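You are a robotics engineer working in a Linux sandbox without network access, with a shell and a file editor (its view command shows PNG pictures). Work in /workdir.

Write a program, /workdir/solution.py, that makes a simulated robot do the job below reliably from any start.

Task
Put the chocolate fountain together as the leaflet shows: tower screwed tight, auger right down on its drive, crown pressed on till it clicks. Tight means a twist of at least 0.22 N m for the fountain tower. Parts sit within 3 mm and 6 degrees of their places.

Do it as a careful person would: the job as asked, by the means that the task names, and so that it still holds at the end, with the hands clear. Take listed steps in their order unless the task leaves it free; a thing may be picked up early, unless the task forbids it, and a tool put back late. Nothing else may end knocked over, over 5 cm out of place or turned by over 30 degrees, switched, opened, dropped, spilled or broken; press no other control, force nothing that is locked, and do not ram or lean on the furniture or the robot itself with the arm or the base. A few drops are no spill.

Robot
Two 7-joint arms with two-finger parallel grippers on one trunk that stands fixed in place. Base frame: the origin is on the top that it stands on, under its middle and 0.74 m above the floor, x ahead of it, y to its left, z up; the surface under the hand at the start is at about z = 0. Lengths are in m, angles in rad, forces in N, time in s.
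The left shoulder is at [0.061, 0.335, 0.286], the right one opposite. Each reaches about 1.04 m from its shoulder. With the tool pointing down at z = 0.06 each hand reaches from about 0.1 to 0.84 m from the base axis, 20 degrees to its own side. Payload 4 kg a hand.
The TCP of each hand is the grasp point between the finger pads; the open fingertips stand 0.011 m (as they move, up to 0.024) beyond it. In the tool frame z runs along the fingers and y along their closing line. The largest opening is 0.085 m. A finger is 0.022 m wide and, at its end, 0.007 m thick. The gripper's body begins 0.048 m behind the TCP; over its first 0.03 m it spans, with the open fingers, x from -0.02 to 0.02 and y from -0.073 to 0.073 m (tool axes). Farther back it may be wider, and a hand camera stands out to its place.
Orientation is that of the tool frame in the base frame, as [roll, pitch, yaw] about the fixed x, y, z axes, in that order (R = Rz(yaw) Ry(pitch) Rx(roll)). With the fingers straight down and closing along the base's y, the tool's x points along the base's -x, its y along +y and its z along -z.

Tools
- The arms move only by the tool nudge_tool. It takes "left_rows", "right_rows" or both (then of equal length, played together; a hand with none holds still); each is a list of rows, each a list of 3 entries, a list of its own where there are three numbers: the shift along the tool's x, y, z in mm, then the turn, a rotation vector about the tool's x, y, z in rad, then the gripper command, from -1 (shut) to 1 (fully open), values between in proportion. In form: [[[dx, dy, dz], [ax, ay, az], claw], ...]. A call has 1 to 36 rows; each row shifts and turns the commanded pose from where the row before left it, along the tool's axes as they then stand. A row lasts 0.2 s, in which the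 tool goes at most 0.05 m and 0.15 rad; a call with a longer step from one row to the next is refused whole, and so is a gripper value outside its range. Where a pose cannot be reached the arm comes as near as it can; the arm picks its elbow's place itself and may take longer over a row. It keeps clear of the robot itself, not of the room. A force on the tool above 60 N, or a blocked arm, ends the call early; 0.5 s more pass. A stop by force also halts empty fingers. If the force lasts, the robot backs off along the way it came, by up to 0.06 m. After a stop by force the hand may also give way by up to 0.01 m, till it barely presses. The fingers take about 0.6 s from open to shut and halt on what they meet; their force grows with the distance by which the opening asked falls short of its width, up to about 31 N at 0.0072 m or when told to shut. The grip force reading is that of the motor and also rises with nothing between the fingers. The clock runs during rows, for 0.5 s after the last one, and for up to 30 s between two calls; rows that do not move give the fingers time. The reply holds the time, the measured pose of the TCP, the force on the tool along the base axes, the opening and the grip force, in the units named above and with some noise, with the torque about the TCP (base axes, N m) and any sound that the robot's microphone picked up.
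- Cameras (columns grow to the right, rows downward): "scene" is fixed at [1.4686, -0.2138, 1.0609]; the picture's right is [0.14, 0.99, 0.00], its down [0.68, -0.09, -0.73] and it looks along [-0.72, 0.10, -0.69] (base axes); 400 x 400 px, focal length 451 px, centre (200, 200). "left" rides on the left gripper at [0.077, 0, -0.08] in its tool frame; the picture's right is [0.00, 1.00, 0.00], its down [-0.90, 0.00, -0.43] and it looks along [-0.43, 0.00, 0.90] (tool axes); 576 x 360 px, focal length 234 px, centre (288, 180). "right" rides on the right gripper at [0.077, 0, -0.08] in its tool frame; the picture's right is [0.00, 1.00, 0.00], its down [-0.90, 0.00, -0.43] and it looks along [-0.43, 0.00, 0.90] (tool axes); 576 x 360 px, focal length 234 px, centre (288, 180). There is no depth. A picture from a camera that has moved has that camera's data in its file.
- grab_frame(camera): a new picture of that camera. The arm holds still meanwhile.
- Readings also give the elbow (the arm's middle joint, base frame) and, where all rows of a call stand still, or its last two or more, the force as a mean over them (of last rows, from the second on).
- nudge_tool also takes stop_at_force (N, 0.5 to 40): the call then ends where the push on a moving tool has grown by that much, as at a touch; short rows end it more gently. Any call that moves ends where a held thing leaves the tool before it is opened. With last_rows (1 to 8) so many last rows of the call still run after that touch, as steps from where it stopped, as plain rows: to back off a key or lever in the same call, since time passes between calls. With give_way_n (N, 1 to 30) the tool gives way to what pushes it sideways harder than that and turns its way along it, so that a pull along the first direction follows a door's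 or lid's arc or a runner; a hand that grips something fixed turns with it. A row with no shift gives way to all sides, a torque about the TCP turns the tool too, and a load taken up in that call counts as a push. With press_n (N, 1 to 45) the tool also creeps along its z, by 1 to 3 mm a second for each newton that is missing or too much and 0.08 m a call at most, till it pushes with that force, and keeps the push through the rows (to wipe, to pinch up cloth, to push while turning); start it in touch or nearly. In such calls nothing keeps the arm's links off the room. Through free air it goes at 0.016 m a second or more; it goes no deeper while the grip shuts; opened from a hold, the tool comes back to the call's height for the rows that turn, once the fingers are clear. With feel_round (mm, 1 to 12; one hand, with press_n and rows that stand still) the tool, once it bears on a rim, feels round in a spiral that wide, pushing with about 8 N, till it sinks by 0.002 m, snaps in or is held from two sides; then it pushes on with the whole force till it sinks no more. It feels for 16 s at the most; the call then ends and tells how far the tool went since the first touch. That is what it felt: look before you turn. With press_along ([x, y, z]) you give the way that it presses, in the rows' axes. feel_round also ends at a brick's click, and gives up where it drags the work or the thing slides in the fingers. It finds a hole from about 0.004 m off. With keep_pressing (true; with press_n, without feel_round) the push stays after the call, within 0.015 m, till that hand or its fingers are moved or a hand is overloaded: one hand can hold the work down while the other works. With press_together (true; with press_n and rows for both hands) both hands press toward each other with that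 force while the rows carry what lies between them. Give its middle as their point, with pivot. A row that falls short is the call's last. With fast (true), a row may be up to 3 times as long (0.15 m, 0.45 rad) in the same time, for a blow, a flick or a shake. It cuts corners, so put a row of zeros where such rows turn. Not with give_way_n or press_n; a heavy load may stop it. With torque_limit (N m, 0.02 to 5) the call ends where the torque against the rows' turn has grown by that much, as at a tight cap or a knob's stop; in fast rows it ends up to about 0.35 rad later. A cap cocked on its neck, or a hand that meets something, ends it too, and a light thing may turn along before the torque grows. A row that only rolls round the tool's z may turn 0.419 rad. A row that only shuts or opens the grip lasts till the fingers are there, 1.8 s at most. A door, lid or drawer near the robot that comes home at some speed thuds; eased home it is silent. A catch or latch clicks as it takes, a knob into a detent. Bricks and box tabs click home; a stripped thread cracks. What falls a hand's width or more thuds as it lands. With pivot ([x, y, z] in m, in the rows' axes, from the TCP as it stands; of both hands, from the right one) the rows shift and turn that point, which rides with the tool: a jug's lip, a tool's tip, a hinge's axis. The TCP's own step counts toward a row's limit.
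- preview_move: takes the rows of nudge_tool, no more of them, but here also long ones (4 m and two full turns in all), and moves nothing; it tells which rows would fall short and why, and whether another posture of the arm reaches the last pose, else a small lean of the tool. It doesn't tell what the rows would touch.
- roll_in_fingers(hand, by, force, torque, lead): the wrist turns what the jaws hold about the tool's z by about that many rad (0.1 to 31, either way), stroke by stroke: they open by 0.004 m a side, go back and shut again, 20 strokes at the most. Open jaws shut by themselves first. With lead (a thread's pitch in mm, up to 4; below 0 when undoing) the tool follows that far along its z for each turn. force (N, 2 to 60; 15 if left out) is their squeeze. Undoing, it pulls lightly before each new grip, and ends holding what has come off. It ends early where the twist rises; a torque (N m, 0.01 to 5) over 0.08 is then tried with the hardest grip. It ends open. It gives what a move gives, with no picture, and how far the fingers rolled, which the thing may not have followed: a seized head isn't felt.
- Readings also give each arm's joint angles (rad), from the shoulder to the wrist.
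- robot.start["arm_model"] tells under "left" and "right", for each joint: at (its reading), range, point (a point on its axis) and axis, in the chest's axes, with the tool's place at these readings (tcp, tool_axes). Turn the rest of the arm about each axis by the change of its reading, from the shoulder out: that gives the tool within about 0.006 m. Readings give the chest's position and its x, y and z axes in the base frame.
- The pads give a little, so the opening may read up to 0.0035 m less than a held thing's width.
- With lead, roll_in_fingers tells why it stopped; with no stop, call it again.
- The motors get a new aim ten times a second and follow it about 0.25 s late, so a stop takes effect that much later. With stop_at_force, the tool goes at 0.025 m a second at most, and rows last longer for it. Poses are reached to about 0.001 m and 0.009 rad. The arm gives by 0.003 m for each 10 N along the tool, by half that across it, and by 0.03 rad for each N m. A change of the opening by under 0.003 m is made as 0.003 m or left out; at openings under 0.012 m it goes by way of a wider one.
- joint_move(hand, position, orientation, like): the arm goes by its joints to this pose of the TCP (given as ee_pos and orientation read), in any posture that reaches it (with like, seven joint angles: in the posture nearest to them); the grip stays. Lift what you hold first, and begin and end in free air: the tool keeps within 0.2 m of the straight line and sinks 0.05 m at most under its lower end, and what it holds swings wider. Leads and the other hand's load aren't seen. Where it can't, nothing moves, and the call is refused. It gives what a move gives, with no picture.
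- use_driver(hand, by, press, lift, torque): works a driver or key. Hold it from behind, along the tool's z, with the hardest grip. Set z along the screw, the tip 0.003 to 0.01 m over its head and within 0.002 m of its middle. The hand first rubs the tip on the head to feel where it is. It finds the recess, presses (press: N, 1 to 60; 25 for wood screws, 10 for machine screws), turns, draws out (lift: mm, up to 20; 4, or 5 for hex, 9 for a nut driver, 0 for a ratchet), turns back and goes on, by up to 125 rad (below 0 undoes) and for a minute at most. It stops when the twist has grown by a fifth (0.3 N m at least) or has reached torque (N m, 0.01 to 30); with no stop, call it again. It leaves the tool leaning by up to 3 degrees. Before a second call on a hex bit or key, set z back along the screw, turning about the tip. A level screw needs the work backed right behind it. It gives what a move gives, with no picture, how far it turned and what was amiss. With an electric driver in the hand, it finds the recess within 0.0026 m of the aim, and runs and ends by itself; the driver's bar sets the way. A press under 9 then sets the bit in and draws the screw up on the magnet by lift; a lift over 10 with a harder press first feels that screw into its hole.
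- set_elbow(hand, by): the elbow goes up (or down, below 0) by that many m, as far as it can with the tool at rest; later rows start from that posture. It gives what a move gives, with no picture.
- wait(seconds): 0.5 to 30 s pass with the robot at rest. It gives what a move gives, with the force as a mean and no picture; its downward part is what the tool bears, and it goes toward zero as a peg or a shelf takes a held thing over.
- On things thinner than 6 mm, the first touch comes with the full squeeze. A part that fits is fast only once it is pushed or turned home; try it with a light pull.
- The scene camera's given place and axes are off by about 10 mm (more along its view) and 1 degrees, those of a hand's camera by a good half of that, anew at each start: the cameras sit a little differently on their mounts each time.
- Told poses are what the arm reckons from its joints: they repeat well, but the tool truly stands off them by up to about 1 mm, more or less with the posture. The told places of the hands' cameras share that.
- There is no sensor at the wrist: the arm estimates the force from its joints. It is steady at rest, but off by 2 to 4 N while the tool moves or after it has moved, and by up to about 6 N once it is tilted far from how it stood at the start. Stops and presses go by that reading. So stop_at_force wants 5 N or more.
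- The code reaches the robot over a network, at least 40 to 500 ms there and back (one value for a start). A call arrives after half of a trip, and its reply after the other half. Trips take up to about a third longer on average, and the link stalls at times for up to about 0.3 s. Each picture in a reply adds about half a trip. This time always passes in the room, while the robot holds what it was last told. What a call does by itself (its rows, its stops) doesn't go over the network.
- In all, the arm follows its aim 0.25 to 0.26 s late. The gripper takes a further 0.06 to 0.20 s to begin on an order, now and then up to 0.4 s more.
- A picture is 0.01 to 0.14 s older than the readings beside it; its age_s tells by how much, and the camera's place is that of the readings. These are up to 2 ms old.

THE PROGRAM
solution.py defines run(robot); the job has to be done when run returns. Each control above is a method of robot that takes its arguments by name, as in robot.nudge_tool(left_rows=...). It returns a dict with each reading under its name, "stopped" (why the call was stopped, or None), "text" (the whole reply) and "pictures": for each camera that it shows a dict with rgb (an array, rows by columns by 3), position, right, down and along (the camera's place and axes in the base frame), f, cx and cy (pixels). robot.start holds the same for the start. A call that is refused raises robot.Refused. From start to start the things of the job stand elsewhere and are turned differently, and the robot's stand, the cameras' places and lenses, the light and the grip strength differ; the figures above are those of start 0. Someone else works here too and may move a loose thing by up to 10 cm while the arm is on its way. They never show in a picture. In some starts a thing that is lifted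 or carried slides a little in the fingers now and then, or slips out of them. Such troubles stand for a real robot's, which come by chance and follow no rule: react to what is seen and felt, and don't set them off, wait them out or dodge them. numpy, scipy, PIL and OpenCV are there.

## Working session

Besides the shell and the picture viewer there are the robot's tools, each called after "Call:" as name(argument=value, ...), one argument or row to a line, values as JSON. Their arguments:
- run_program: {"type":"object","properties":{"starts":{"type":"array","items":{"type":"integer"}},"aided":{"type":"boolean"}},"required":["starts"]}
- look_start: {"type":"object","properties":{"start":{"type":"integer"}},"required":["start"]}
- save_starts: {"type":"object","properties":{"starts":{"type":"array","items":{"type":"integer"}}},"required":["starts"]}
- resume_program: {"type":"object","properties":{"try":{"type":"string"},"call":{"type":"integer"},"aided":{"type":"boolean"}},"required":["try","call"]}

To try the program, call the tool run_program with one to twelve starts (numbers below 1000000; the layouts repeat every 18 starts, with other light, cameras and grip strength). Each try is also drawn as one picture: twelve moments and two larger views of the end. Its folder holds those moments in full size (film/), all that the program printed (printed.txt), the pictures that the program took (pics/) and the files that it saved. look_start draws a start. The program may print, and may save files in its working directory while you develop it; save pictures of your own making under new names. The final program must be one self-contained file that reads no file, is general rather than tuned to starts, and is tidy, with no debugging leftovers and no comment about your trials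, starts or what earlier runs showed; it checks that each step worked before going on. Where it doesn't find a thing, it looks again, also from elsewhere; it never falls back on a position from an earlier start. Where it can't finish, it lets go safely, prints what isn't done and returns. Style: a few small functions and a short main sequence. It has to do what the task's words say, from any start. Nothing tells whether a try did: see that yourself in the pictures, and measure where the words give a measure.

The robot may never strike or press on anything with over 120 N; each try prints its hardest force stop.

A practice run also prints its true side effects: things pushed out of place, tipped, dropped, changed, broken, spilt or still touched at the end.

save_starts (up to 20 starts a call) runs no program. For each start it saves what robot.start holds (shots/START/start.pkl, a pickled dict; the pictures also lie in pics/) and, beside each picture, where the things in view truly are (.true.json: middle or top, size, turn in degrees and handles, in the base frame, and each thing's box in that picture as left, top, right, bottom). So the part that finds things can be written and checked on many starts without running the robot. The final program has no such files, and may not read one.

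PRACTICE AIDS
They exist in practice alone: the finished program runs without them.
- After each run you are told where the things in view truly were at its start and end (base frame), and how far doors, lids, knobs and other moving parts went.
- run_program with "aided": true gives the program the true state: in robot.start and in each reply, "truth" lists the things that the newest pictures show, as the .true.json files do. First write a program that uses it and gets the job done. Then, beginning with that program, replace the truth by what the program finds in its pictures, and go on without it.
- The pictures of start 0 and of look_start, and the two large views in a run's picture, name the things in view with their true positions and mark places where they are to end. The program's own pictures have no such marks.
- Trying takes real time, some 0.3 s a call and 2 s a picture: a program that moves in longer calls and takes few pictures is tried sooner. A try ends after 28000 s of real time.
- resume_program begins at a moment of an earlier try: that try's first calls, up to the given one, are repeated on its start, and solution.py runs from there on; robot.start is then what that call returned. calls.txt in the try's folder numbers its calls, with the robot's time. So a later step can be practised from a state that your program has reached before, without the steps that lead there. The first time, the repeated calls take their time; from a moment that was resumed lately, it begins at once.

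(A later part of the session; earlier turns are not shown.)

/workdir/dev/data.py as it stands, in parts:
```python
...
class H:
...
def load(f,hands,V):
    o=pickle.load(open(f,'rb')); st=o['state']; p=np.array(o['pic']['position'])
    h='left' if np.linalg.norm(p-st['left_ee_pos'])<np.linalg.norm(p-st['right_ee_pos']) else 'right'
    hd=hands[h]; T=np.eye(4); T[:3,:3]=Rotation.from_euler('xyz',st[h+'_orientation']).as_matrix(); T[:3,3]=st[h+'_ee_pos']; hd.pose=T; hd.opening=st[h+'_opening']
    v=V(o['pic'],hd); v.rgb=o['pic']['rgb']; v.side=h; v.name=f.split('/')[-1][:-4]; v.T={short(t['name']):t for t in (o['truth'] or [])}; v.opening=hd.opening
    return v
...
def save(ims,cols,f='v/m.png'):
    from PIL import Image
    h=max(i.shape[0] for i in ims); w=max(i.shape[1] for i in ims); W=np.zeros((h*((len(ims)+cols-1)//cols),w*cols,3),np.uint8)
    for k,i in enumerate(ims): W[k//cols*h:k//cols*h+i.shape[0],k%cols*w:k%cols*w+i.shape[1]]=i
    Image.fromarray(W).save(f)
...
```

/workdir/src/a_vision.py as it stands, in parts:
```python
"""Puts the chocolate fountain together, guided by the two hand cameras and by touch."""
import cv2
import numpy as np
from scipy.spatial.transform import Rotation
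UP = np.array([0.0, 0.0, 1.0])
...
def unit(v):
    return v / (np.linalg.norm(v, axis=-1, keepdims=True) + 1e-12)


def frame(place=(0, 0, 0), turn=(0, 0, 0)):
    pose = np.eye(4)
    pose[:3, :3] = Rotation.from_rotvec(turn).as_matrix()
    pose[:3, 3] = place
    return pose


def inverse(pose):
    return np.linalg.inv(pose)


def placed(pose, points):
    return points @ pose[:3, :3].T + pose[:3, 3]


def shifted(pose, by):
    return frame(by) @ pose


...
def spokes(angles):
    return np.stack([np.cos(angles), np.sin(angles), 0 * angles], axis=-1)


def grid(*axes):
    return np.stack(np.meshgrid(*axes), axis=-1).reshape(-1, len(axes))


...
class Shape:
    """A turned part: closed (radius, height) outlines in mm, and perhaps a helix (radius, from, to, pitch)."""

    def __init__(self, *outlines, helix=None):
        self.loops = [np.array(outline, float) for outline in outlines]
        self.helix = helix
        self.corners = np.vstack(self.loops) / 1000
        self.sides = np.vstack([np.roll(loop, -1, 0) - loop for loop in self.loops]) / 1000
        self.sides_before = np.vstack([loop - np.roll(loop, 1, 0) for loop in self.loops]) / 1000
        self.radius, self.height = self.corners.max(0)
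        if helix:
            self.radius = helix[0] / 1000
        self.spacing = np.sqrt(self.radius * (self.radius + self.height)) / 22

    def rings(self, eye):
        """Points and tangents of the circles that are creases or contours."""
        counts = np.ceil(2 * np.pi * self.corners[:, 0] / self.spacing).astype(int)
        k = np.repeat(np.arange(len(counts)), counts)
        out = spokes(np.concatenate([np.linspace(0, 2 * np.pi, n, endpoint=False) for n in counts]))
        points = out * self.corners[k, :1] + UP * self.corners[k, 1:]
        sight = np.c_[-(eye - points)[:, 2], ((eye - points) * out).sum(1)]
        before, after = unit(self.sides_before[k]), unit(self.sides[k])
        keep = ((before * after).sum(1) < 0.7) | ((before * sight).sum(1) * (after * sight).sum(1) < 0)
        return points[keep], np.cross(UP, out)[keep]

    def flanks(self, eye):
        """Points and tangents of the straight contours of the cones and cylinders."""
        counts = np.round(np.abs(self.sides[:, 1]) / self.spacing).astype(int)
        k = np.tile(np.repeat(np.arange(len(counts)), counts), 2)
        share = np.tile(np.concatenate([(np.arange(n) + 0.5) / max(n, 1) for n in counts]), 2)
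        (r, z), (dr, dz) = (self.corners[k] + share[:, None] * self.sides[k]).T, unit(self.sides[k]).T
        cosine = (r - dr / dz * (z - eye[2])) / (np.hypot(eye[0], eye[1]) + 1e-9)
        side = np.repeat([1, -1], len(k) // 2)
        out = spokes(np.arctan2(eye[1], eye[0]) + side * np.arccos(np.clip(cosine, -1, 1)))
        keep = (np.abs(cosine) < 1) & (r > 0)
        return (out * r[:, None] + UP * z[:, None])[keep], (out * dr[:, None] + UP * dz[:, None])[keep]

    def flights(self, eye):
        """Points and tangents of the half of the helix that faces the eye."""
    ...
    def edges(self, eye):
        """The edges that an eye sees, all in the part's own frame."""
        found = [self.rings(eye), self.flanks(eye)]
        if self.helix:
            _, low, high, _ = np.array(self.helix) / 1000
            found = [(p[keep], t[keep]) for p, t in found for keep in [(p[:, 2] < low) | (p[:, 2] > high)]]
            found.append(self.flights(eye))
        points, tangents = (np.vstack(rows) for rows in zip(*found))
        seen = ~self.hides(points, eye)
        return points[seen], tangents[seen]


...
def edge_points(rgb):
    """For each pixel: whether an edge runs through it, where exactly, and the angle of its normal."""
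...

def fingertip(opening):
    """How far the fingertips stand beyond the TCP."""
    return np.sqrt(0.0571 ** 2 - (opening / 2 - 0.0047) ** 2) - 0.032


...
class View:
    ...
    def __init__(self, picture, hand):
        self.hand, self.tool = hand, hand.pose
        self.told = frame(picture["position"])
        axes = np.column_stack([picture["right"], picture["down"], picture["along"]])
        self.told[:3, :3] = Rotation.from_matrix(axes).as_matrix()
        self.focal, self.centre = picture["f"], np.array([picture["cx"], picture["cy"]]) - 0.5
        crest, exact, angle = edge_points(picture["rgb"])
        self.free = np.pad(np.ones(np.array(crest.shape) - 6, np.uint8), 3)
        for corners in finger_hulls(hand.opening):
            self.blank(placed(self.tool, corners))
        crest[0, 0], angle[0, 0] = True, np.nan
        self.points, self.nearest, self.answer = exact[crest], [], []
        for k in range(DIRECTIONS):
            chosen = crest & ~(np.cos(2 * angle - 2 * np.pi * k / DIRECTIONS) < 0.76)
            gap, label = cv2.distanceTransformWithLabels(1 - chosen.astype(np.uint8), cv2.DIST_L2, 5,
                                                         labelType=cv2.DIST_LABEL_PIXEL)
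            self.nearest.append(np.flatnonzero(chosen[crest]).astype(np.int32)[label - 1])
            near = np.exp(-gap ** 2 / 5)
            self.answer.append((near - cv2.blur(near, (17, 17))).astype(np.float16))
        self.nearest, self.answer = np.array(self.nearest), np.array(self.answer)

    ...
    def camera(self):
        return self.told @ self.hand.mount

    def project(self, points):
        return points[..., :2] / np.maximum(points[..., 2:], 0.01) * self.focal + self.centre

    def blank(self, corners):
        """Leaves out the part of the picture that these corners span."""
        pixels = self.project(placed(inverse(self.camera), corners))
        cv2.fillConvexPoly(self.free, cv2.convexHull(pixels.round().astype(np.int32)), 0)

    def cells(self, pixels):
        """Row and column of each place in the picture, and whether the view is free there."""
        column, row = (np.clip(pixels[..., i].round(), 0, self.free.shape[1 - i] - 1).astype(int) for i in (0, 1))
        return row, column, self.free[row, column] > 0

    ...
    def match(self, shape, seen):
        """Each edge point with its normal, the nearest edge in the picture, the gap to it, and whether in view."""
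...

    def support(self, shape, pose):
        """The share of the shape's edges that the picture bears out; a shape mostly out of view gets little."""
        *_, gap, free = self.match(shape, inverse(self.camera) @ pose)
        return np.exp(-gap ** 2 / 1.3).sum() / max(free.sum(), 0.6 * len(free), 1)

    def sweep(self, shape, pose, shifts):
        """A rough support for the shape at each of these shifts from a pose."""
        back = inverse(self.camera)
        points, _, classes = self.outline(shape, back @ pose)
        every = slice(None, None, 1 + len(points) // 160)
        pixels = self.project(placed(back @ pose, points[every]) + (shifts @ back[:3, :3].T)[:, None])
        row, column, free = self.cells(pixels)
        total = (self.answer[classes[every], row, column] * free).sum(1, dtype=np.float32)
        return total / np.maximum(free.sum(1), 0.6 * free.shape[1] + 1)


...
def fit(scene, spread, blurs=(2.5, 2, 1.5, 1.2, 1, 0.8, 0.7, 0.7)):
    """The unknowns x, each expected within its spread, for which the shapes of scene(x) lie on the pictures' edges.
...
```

View /workdir/v/m.png

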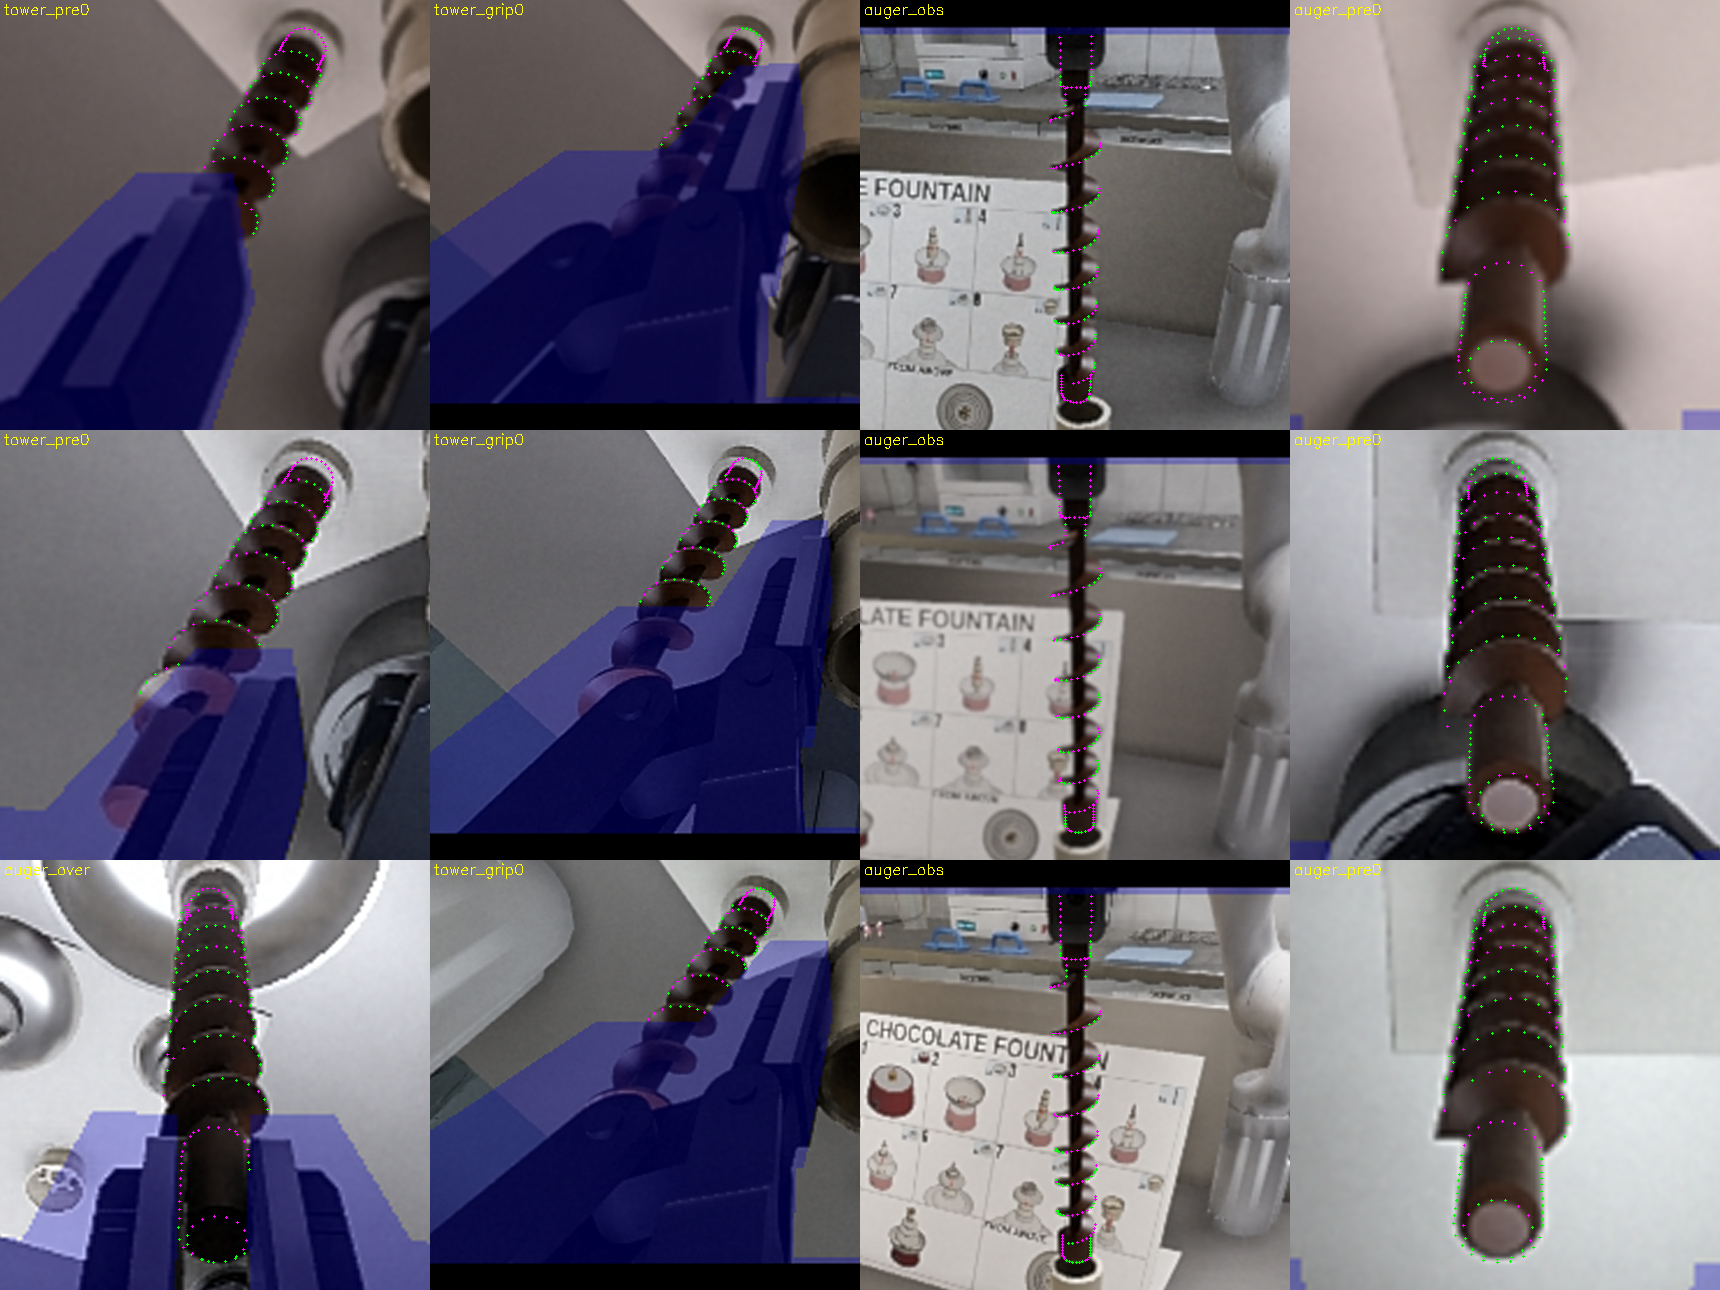

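```bash
cd /workdir; python - <<'EOF'
s=open('src/a_vision.py').read()
old=s[s.index("        if self.helix:\n            _, low"):s.index("        points, tangents = (np.vstack(rows)")]
new='''        if self.helix:
            steep = abs(unit(eye - UP * self.height / 2)[2]) > 0.7
            found = [(p[keep], t[keep]) for p, t in found for keep in [p[:, 2] >= steep * self.helix[2] / 1000]]
            found.append(self.flights(eye))
'''
s=s.replace(old,new)
s+='''

def refine(views, shape, pose, spread, pivot=None):
    """Support and pose of the best fit near a pose; spread holds the shifts and turns to expect about the pivot."""
    pivot = pose @ frame(UP * shape.height / 2) if pivot is None else pivot
    offset, backs = inverse(pivot) @ pose, [inverse(view.camera) for view in views]

    def moved(x):
        return pivot @ frame(x[:3], x[3:6]) @ offset @ frame(turn=UP * x[6])

    pose = moved(fit(lambda x: [(view, shape, back @ moved(x)) for view, back in zip(views, backs)],
                     np.r_[spread, 0.3 if shape.helix else 1e-6]))
    return np.mean([view.support(shape, pose) for view in views]), pose


def search(view, shape, poses, shifts, spread, pivot=None, keep=5):
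    """The best fits among these poses, each shifted by any of the shifts: (support, pose), best first."""
    spins = np.arange(0, 2 * np.pi, np.pi / 3) if shape.helix else [0]
    rough = []
    for pose in (pose @ frame(turn=UP * spin) for pose in poses for spin in spins):
        supports = view.sweep(shape, pose, shifts)
        rough.append((supports.max(), shifted(pose, shifts[supports.argmax()])))
    rough.sort(key=lambda hit: -hit[0])
    return sorted((refine([view], shape, pose, spread, pivot) for _, pose in rough[:keep]), key=lambda hit: -hit[0])


def square(half, step):
    line = np.arange(-half, half + 1e-6, step)
    return grid(line, line, [0])
'''
open('src/a_vision.py','w').write(s)
EOF
cat > dev/shp.py <<'EOF'
from a_vision import *
def dome(rim,a,b,collar,bore,neck,top): return Shape([(rim,0),a,b,(collar,neck),(collar,top),(bore,top),(bore,neck-3),(rim-3,0)])
S={'base':Shape([(0,0),(73,0),(75.6,4),(75.6,12.5),(65.9,69.5),(64.9,71.7),(58.3,71.7),(58.3,72),(11.6,72),(11.6,88),(0,88)]),
'basin':Shape([(12.8,0),(58,0),(69,2.7),(76,8),(85,22.7),(92.9,38.8),(96,40.8),(91.9,40.8),(83.5,23.2),(75,9),(68.5,4.2),(58,1.2),(27.9,1.2),(27.9,4),(12.8,4)]),
'tower':Shape([(12.3,0),(26.2,0),(26.2,57.5),(22.7,57.5),(22.7,95.5),(19.3,95.5),(19.3,128),(15.7,128),(15.7,160),(12.3,160)]),
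'auger':Shape([(0,0),(8.3,0),(8.3,14),(3.8,14),(3.8,148),(6,148),(6,168.5),(4.5,170),(0,170)],helix=(10.5,14,140,18)),
'large tier':dome(64.8,(57.8,10.2),(46.9,18.7),26.7,23.2,24.2,37),'medium tier':dome(51.4,(46.4,8.6),(38,16),23,19.8,20,33),'small tier':dome(39.3,(36.3,5.8),(29.7,12.1),19.6,16.3,16.6,29),
'crown':Shape([(17,0),(19,0),(18.6,11),(23,22),(23.8,30),(22.2,30),(21.5,22),(17,11)],[(6.5,11),(9.6,11),(9.6,13.7),(6.5,13.7)])}
EOF
cat > dev/t4.py <<'EOF'
import sys,time; sys.path.insert(0,'dev')
from data import *
from shp import *
mm=pickle.load(open('dev/mounts.pkl','rb'))
for s in (0,1,2,10):
    hands={'left':H(),'right':H()}
    for h in hands: hands[h].mount=frame(mm[s][h][:3],mm[s][h][3:])
    for vn in ('calr0','calr3','call0'):
        v=load('runs/011_start%d/%s.pkl'%(s,vn),hands,View); out=[]; t0=time.time()
        for n,sh in S.items():
            if n not in v.T: continue
            c=np.array(v.T[n]['centre']); G=square(0.45,0.06)+[0.4,0,0.004]
            G=G[v.cells(v.project(placed(inverse(v.camera),G)))[2]]
            R=search(v,sh,[frame(g) for g in G],square(0.03,0.003),[.003,.003,.003,.04,.04,.01],keep=6)
            e=[np.linalg.norm(placed(p,UP*sh.height/2)-c) for _,p in R]
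            tr=[(a,d) for (a,p),d in zip(R,e) if d<0.012]; fa=[a for (a,p),d in zip(R,e) if d>=0.012]
            out.append('%s %s/%.2f'%(n[:5],'%.2f(%.0f)'%(tr[0][0],tr[0][1]*1000) if tr else '-------',fa[0] if fa else 0))
        print(s,vn,' '.join(out),'%.0fs'%(time.time()-t0))
EOF
python dev/t4.py
```

```text
0 calr0 base 0.87(7)/0.24 basin 0.56(4)/0.20 tower 0.64(2)/0.45 auger 0.41(7)/0.37 large 0.65(4)/0.30 mediu 0.56(6)/0.36 small 0.62(7)/0.38 crown 0.58(8)/0.48 6s
0 calr3 base 0.80(7)/0.22 basin -------/0.26 tower 0.66(5)/0.47 auger -------/0.33 large 0.68(5)/0.29 mediu 0.66(5)/0.36 small 0.77(9)/0.37 crown 0.56(4)/0.46 6s
0 call0 base 0.63(6)/0.34 basin 0.64(9)/0.28 tower 0.75(3)/0.49 auger 0.39(7)/0.31 large 0.79(3)/0.38 mediu 0.72(6)/0.42 small 0.60(7)/0.52 crown 0.55(6)/0.58 8s
1 calr0 base 0.78(7)/0.33 basin 0.43(7)/0.29 tower 0.67(3)/0.55 auger 0.39(11)/0.37 large 0.71(7)/0.35 mediu 0.54(5)/0.40 small 0.57(7)/0.41 crown 0.57(7)/0.58 8s
1 calr3 base 0.83(7)/0.20 basin 0.51(4)/0.33 tower 0.69(3)/0.50 auger -------/0.42 large 0.79(5)/0.31 mediu 0.64(7)/0.44 small 0.73(9)/0.41 crown 0.49(5)/0.52 8s
1 call0 base 0.62(6)/0.30 basin 0.61(6)/0.34 tower 0.75(3)/0.54 auger -------/0.27 large 0.69(5)/0.41 mediu 0.67(4)/0.34 small 0.60(6)/0.44 crown 0.55(5)/0.53 8s
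2 calr0 base 0.81(7)/0.33 basin 0.63(3)/0.29 tower 0.76(1)/0.45 auger -------/0.47 large 0.78(3)/0.33 mediu 0.68(2)/0.42 small 0.68(7)/0.40 crown 0.61(5)/0.56 6s
2 calr3 base 0.84(8)/0.26 basin 0.49(5)/0.29 tower 0.76(3)/0.56 auger 0.56(5)/0.00 large 0.66(3)/0.33 mediu 0.74(1)/0.41 small 0.83(5)/0.38 crown 0.61(6)/0.48 6s
2 call0 base -------/0.26 basin 0.41(6)/0.31 tower 0.62(5)/0.41 auger -------/0.38 large 0.67(5)/0.26 mediu 0.65(4)/0.31 small 0.63(9)/0.43 crown 0.53(7)/0.44 7s
10 calr0 base 0.88(7)/0.31 basin 0.59(4)/0.23 tower 0.73(2)/0.44 auger -------/0.34 large 0.69(3)/0.31 mediu 0.46(5)/0.39 small 0.68(9)/0.39 crown 0.60(5)/0.54 7s
10 calr3 base 0.82(8)/0.27 basin 0.58(3)/0.21 tower 0.70(4)/0.58 auger 0.47(5)/0.00 large 0.79(3)/0.28 mediu 0.69(1)/0.33 small 0.82(6)/0.37 crown 0.59(5)/0.47 6s
10 call0 base 0.85(6)/0.26 basin -------/0.21 tower 0.63(4)/0.40 auger -------/0.32 large 0.71(5)/0.25 mediu 0.62(5)/0.40 small 0.63(9)/0.48 crown 0.66(7)/0.49 6s
```

```bash
cd /workdir; cat > dev/t5.py <<'EOF'
import sys,time; sys.path.insert(0,'dev')
from data import *
from shp import *
def tints(rgb):
    soft=np.log(cv2.GaussianBlur(rgb.astype(np.float32),(0,0),1)+6)
    hue=soft[...,:1]-soft[...,1:]
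    light=soft[...,1]>np.percentile(soft[...,1],70)
    hue-=np.median(hue[light],axis=0)
    return hue
ims=[]
for s in (0,1,2,3,4,5,6,7,8,9,10,11,13,16):
    st=pickle.load(open('shots/%d/start.pkl'%s,'rb')); ims.append(st['pictures']['left']['rgb'])
ims=ims[:8]+[pickle.load(open('runs/011_start%d/%s.pkl'%(s,n),'rb'))['pic']['rgb'] for s,n in ((0,'calr3'),(7,'calr3'),(2,'auger_over'),(10,'crown_over'))]
out=[]
for im in ims:
    h=tints(im); red=h[...,0]>0.15; cream=(h[...,1]>0.05)&~red
    o=im.copy(); o[red]=o[red]*0.4+np.array([150,0,0]); o[cream]=o[cream]*0.5+np.array([120,120,0]); out.append(o)
save(out,3)
EOF
python dev/t5.py
```

```text
(no output)
```

View /workdir/v/m.png

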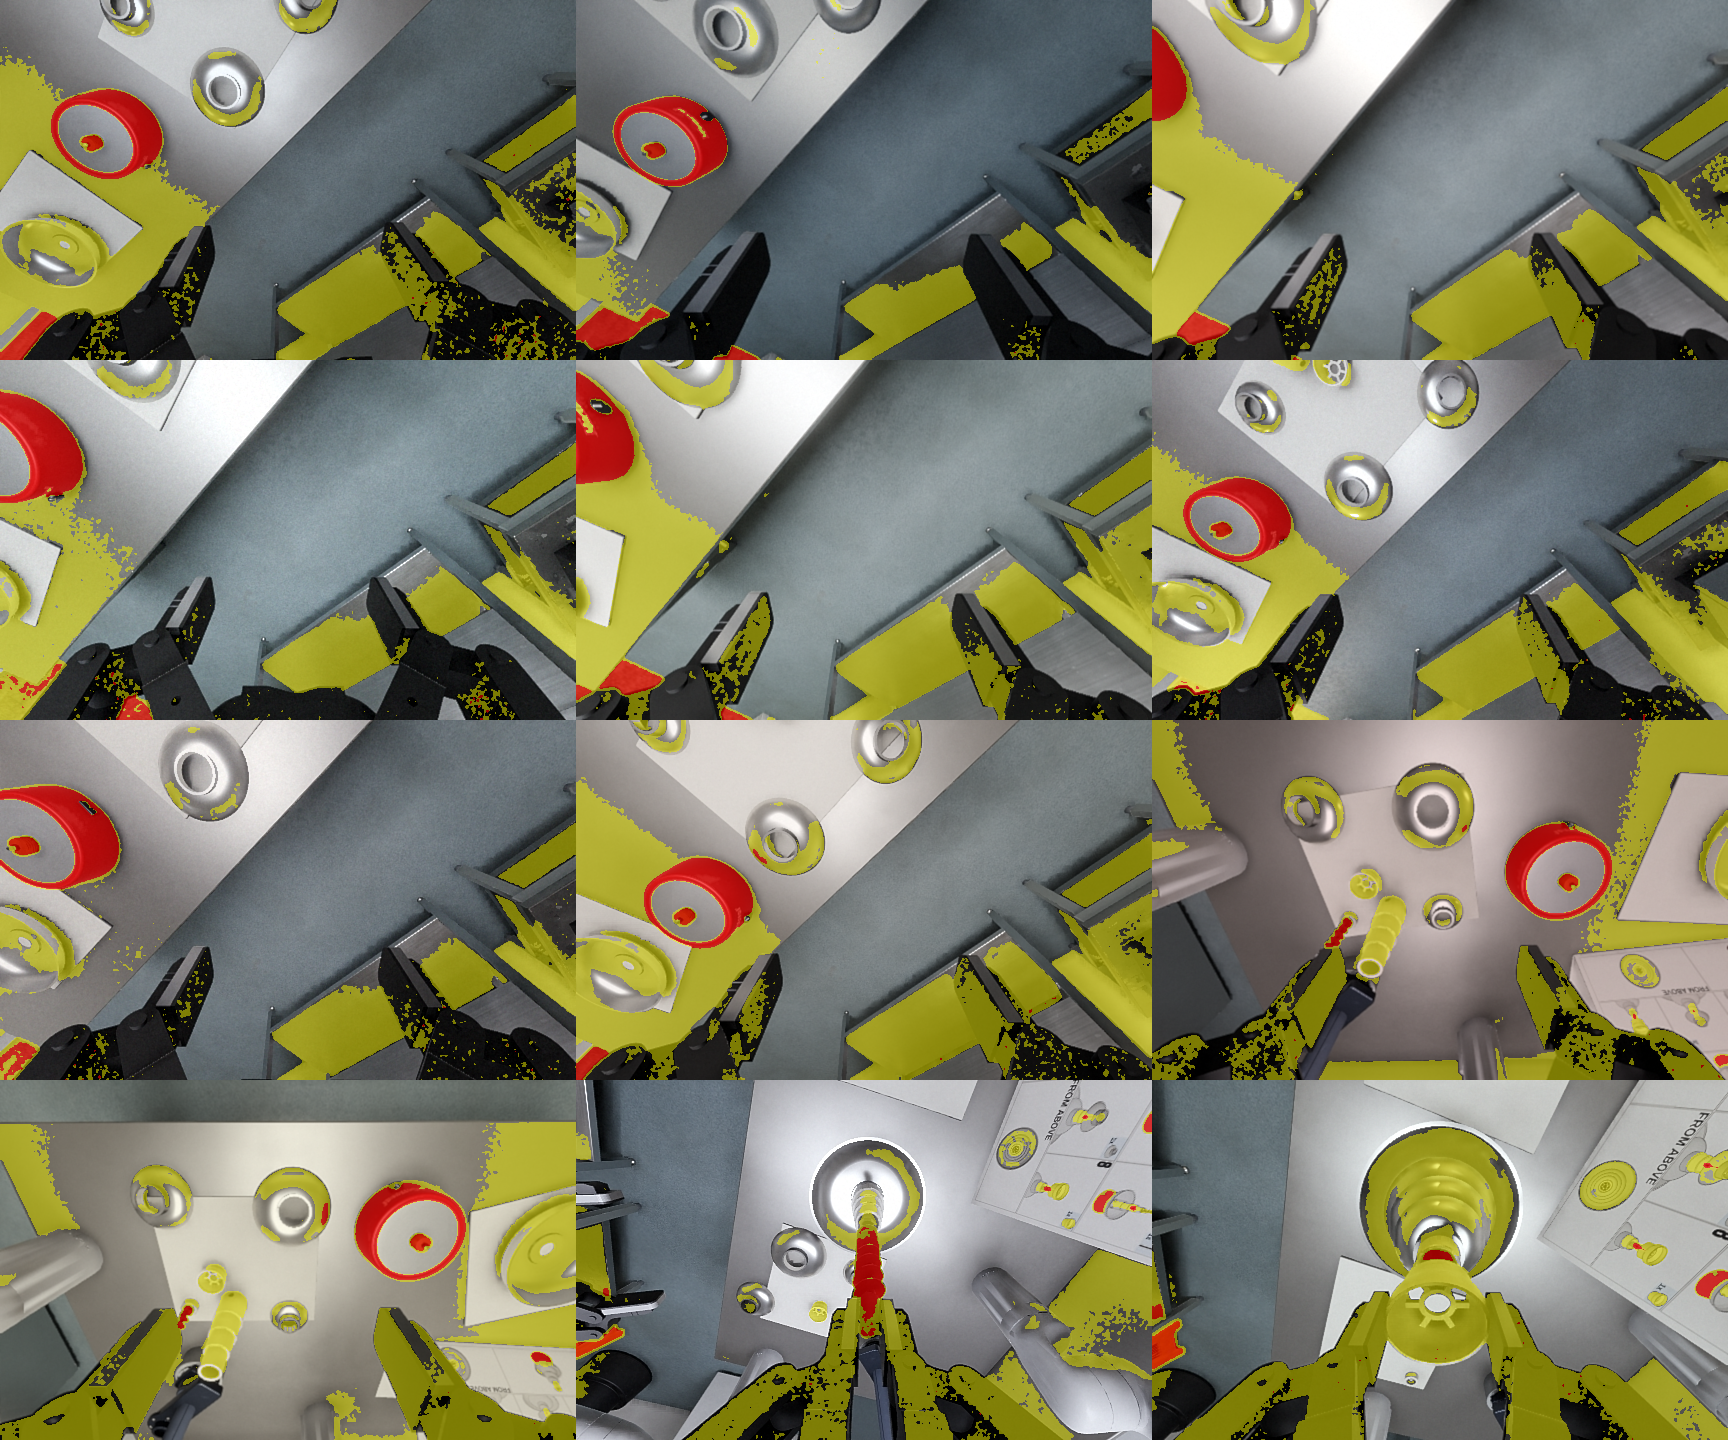

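```bash
cd /workdir; python - <<'EOF'
s=open('src/a_vision.py').read()
def rep(a,b,n=1):
    global s
    assert s.count(a)>=1,a
    s=s.replace(a,b)
rep('import cv2\n','from dataclasses import dataclass\n\nimport cv2\n')
rep('''    """A turned part: closed (radius, height) outlines in mm, and perhaps a helix (radius, from, to, pitch)."""

    def __init__(self, *outlines, helix=None):
        self.loops = [np.array(outline, float) for outline in outlines]
        self.helix = helix
''','''    """A turned part, from closed (radius, height) outlines in mm.

    Outlines in `screen` only hide what is behind them. A helix is (radius, from, to, pitch).
    """

    def __init__(self, *outlines, screen=(), helix=None, tint=None):
        self.loops = [np.array(outline, float) for outline in (*outlines, *screen)]
        self.helix, self.tint = helix, tint
''')
rep('''        self.radius, self.height = self.corners.max(0)
        if helix:
            self.radius = helix[0] / 1000
        self.spacing = np.sqrt(self.radius * (self.radius + self.height)) / 22
''','''        self.shown = np.arange(len(self.corners)) < sum(map(len, outlines))
        self.radius, self.height = self.corners[self.shown].max(0)
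        self.spacing = min(0.004, np.sqrt(self.radius * (self.radius + self.height)) / 22)
        self.hull = self.swept(np.maximum(self.corners, [helix[0] / 1000 if helix else 0, 0]), 16)
        self.body = self.swept(np.vstack([self.corners + share * self.sides for share in (0.2, 0.5, 0.8)]), 3)
        self.body *= [0.8, 0.8, 1]

    @staticmethod
    def swept(profile, count):
        out = spokes(np.linspace(0, 2 * np.pi, count, endpoint=False))[:, None]
        return (out * profile[:, :1] + UP * profile[:, 1:]).reshape(-1, 3)

    def gaps(self, points):
        """The distance of each point from the part's surface."""
        offsets = np.c_[np.hypot(points[:, 0], points[:, 1]), points[:, 2]][:, None] - self.corners
        share = np.clip((offsets * self.sides).sum(2) / (self.sides ** 2).sum(1), 0, 1)
        return np.linalg.norm(offsets - share[..., None] * self.sides, axis=2).min(1) - 0.007 * bool(self.helix)
''')
rep("np.ceil(2 * np.pi * self.corners[:, 0] / self.spacing).astype(int)","np.ceil(2 * np.pi * self.corners[:, 0] / self.spacing).astype(int) * self.shown")
rep("np.round(np.abs(self.sides[:, 1]) / self.spacing).astype(int)","np.round(np.abs(self.sides[:, 1]) / self.spacing).astype(int) * self.shown")
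rep('''def fingertip(opening):''','''def tints(rgb):
    """Where the picture is cream and where it is brown, measured against its own light greys."""
    level = np.log(cv2.GaussianBlur(rgb.astype(np.float32), (0, 0), 1) + 6)
    hue = level[..., :1] - level[..., 1:]
    hue -= np.median(hue[level[..., 1] >= np.percentile(level[..., 1], 70)], axis=0)
    return {"brown": hue[..., 0] > 0.12, "cream": (hue[..., 1] > 0.05) & (hue[..., 0] < 0.15)}


def fingertip(opening):''')
rep('''        crest, exact, angle = edge_points(picture["rgb"])
''','''        self.tints = tints(picture["rgb"])
        crest, exact, angle = edge_points(picture["rgb"])
''')
rep('''    def support(self, shape, pose):
        """The share of the shape's edges that the picture bears out; a shape mostly out of view gets little."""
        *_, gap, free = self.match(shape, inverse(self.camera) @ pose)
        return np.exp(-gap ** 2 / 1.3).sum() / max(free.sum(), 0.6 * len(free), 1)
''','''    def colouring(self, shape, body):
        """1 where these points of the shape's body have its colour, less where they don't."""
        if shape.tint is None:
            return 1
        row, column, free = self.cells(self.project(body))
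        share = (self.tints[shape.tint][row, column] & free).sum(-1) / (free.sum(-1) + 1)
        return np.minimum(1, 0.3 + 1.2 * share)

    def support(self, shape, pose):
        """The share of the shape's edges that the picture bears out; a shape mostly out of view gets little."""
        seen = inverse(self.camera) @ pose
        *_, gap, free = self.match(shape, seen)
        share = np.exp(-gap ** 2 / 1.3).sum() / max(free.sum(), 0.6 * len(free), 1)
        return share * self.colouring(shape, placed(seen, shape.body))
''')
rep('''        pixels = self.project(placed(back @ pose, points[every]) + (shifts @ back[:3, :3].T)[:, None])
        row, column, free = self.cells(pixels)
        total = (self.answer[classes[every], row, column] * free).sum(1, dtype=np.float32)
        return total / np.maximum(free.sum(1), 0.6 * free.shape[1] + 1)
''','''        shifts = (shifts @ back[:3, :3].T)[:, None]
        row, column, free = self.cells(self.project(placed(back @ pose, points[every]) + shifts))
        total = (self.answer[classes[every], row, column] * free).sum(1, dtype=np.float32)
        colouring = self.colouring(shape, placed(back @ pose, shape.body) + shifts)
        return colouring * total / np.maximum(free.sum(1), 0.6 * free.shape[1] + 1)
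''')
rep('''def square(half, step):
    line = np.arange(-half, half + 1e-6, step)
    return grid(line, line, [0])
''','''def span(half, step):
    return np.arange(-round(half / step), round(half / step) + 1) * step


def square(half, step):
    return grid(span(half, step), span(half, step), [0])
''')
open('src/a_vision.py','w').write(s)
EOF
cat > src/b_parts.py <<'EOF'


# ---------------------------------------------------------------- the parts

DOWN = frame(turn=(np.pi, 0, 0))


def grip(point, lean=0, roll=0, pad=(0, 0, 0.012)):
    """The tool's pose in a part's frame, with this place on the pads at that point of the part (angles in degrees)."""
    leaning = frame(turn=(0, np.radians(lean), 0)) @ frame(turn=(np.radians(roll), 0, 0))
    return frame(point) @ DOWN @ leaning @ frame(-np.array(pad))


@dataclass(eq=False)
class Part:
    name: str
    shape: Shape
    seat: float             # height of its foot in the finished fountain
    entry: float = 0        # height of its foot where its close fit begins
    proud: float = 0        # how far it stands above its seat before it is screwed or pressed home
    width: float = 0        # where it is gripped
    grips: tuple = ()
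    rests: tuple = (0,)     # the tilts at which it can rest on a table
    enough: float = 0.47    # the support from which on it counts as found


def tier(name, dome, bore, top, seat, entry):
    (rim, _), (collar, neck) = dome[0], dome[-1]
    shape = Shape([*dome, (collar, top), (bore, top), (bore, neck - 3), (rim - 3, 0)])
    side_grip = grip((0, 0, top / 1000 - 0.007), 68, pad=(-0.009, 0, 0.013))
    return Part(name, shape, seat, entry, width=collar / 500, grips=(side_grip,), rests=(0, 180))


BASE = Part("base", Shape([(0, 0), (73, 0), (75.6, 4), (75.6, 12.5), (65.9, 69.5), (64.9, 71.7), (58.3, 71.7),
                           (58.3, 72), (11.6, 72), (11.6, 88), (0, 88)]), seat=0)
BASIN = Part("basin", Shape([(12.8, 0), (58, 0), (69, 2.7), (76, 8), (85, 22.7), (92.9, 38.8), (96, 40.8), (91.9, 40.8),
                             (83.5, 23.2), (75, 9), (68.5, 4.2), (58, 1.2), (27.9, 1.2), (27.9, 4), (12.8, 4)]),
             seat=0.072, entry=0.088, width=0.004, enough=0.4, rests=(0, 180),
             grips=(grip((0, 0.0895, 0.041), roll=-18, pad=(0, 0, 0.004)),))
TOWER = Part("tower", Shape([(12.3, 0), (26.2, 0), (26.2, 57.5), (22.7, 57.5), (22.7, 95.5), (19.3, 95.5), (19.3, 128),
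                             (15.7, 128), (15.7, 160), (12.3, 160)], tint="cream"),
             seat=0.076, entry=0.088, proud=0.009, width=0.0315, rests=(0, 95),
             grips=(grip((0, 0, 0.146)), grip((0, 0, 0.147), -55, pad=(0, 0, 0.014))))
AUGER = Part("auger", Shape([(0, 0), (8.3, 0), (8.3, 14), (3.8, 14), (3.8, 148), (6, 148), (6, 168.5), (4.5, 170),
                             (0, 170)], helix=(10.5, 14, 140, 18), tint="brown"),
             seat=0.090, entry=0.236, width=0.012, enough=0.3, rests=(0, 90),
             grips=(grip((0, 0, 0.165)), grip((0, 0, 0.158), -60, pad=(-0.002, 0, 0.018))))
TIERS = (tier("large tier", [(64.8, 0), (57.8, 10.2), (46.9, 18.7), (26.7, 24.2)], 23.2, 37, 0.112, 0.150),
         tier("medium tier", [(51.4, 0), (46.4, 8.6), (38, 16), (23, 20)], 19.8, 33, 0.153, 0.187),
         tier("small tier", [(39.3, 0), (36.3, 5.8), (29.7, 12.1), (19.6, 16.6)], 16.3, 29, 0.190, 0.222))
CROWN = Part("crown", Shape([(17, 0), (19, 0), (18.6, 11), (23, 22), (23.8, 30), (22.2, 30), (21.5, 22), (17, 11)],
                            [(6.5, 11), (9.6, 11), (9.6, 13.7), (6.5, 13.7)], tint="cream"),
             seat=0.226, entry=0.249, proud=0.003, width=0.047, rests=(0, 81, 180),
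             grips=(grip((0, 0, 0.024)), grip((0, 0, 0.025), -50, pad=(0, 0, 0.014))))
STEPS = (BASIN, TOWER, AUGER, *TIERS, CROWN)
AUGER_TOP = Shape([(0, 150), (6, 150), (6, 168.5), (4.5, 170), (0, 170)])


def loops_in_place(parts):
    return [loop + [0, 1000 * part.seat] for part in parts for loop in part.shape.loops if part is not AUGER]


def lowest(part, pose):
    return placed(pose, part.shape.hull)[:, 2].min()


def highest(part, pose):
    return placed(pose, part.shape.hull)[:, 2].max()


def middle(part, pose):
    return placed(pose, UP * part.shape.height / 2)


def resting(part, spot, tilt=0, heading=0):
    """The pose of a part whose middle is over a spot and whose lowest point is level with it."""
    pose = frame(turn=UP * heading) @ frame(turn=(0, np.radians(tilt), 0))
    return shifted(pose, spot - [*middle(part, pose)[:2], lowest(part, pose)])


def scan(view, part, tilts):
    """The best fit of a part that rests anywhere on the table in view, at one of these tilts."""
    spots = square(0.54, 0.06) + [0.4, 0, 0.005]
    spots = spots[view.cells(view.project(placed(inverse(view.camera), spots)))[2]]
    spots = spots[np.linalg.norm(spots - view.camera[:3, 3], axis=1) < 0.62]
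    headings = np.arange(0, 2 * np.pi, 0.02 / part.shape.height)
    poses = [resting(part, spot, tilt, heading) for spot in spots for tilt in tilts
             for heading in (headings if tilt % 180 else [0])]
    hits = search(view, part.shape, poses, square(0.03, 0.003), [0.003] * 3 + [0.04] * 3, keep=8)
    return hits[0] if hits else (0, None)
EOF
cat > dev/t4.py <<'EOF'
import sys,time; sys.path.insert(0,'dev')
from data import *
exec(open('src/a_vision.py').read()+open('src/b_parts.py').read())
mm=pickle.load(open('dev/mounts.pkl','rb'))
for s in (0,1,2,10):
    hands={'left':H(),'right':H()}
    for h in hands: hands[h].mount=frame(mm[s][h][:3],mm[s][h][3:])
    for vn in ('calr0','calr3','call0'):
        v=load('runs/011_start%d/%s.pkl'%(s,vn),hands,View); out=[]; t0=time.time()
        for p in (BASE,BASIN,*TIERS,TOWER,AUGER,CROWN):
            a,pose=scan(v,p,[0]); c=np.array(v.T[p.name]['centre']) if p.name in v.T else np.ones(3)
            out.append('%s %.2f(%.0f)'%(p.name[:5],a,min(99,1000*np.linalg.norm((middle(p,pose)-c)[:2]))))
            if a>p.enough:
                v.blank(placed(pose,p.shape.hull)); out[-1]+='/%.2f'%scan(v,p,[0])[0]
        print(s,vn,' '.join(out),'%.0fs'%(time.time()-t0))
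EOF
python dev/t4.py
```

```text
0 calr0 base 0.86(0)/0.24 basin 0.64(1)/0.18 large 0.65(2)/0.25 mediu 0.56(2)/0.35 small 0.62(3)/0.28 tower 0.65(1)/0.18 auger 0.31(19)/0.14 crown 0.57(6)/0.16 12s
0 calr3 base 0.80(0)/0.22 basin 0.25(99) large 0.68(1)/0.28 mediu 0.67(2)/0.36 small 0.76(4)/0.37 tower 0.66(2)/0.20 auger 0.30(97) crown 0.60(4)/0.20 9s
0 call0 base 0.64(4)/0.30 basin 0.25(99) large 0.79(1)/0.38 mediu 0.70(2)/0.33 small 0.60(5)/0.30 tower 0.75(2)/0.17 auger 0.53(0)/0.12 crown 0.58(5)/0.17 11s
1 calr0 base 0.79(0)/0.31 basin 0.45(3)/0.26 large 0.71(3)/0.29 mediu 0.54(3)/0.33 small 0.57(6)/0.30 tower 0.69(0)/0.08 auger 0.22(79) crown 0.57(2)/0.14 9s
1 calr3 base 0.84(1)/0.21 basin 0.24(43) large 0.79(2)/0.32 mediu 0.64(3)/0.38 small 0.73(4)/0.35 tower 0.69(1)/0.14 auger 0.13(99) crown 0.46(1) 9s
1 call0 base 0.60(8)/0.27 basin 0.19(99) large 0.69(1)/0.33 mediu 0.67(2)/0.34 small 0.59(2)/0.24 tower 0.75(0)/0.11 auger 0.37(10)/0.11 crown 0.50(1)/0.22 11s
2 calr0 base 0.82(1)/0.32 basin 0.63(2)/0.29 large 0.78(1)/0.33 mediu 0.68(0)/0.46 small 0.68(3)/0.37 tower 0.76(1)/0.13 auger 0.36(57)/0.15 crown 0.60(2)/0.38 12s
2 calr3 base 0.85(1)/0.25 basin 0.52(1)/0.24 large 0.69(1)/0.34 mediu 0.74(0)/0.41 small 0.83(2)/0.39 tower 0.76(1)/0.17 auger 0.56(1)/0.08 crown 0.58(3)/0.22 13s
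2 call0 base 0.19(99) basin 0.21(99) large 0.67(2)/0.29 mediu 0.67(3)/0.28 small 0.29(99) tower 0.63(2)/0.13 auger 0.14(15) crown 0.50(3)/0.22 9s
10 calr0 base 0.88(1)/0.30 basin 0.61(3)/0.23 large 0.70(1)/0.31 mediu 0.35(99) small 0.67(2)/0.37 tower 0.73(1)/0.19 auger 0.33(12)/0.13 crown 0.60(1)/0.38 12s
10 calr3 base 0.81(0)/0.24 basin 0.57(1)/0.22 large 0.72(0)/0.29 mediu 0.69(1)/0.36 small 0.82(2)/0.33 tower 0.71(1)/0.15 auger 0.47(0)/0.07 crown 0.59(2)/0.17 12s
10 call0 base 0.86(0)/0.26 basin 0.21(99) large 0.71(2)/0.25 mediu 0.62(4)/0.38 small 0.62(4)/0.32 tower 0.62(3)/0.22 auger 0.31(19)/0.11 crown 0.66(4)/0.27 12s
```

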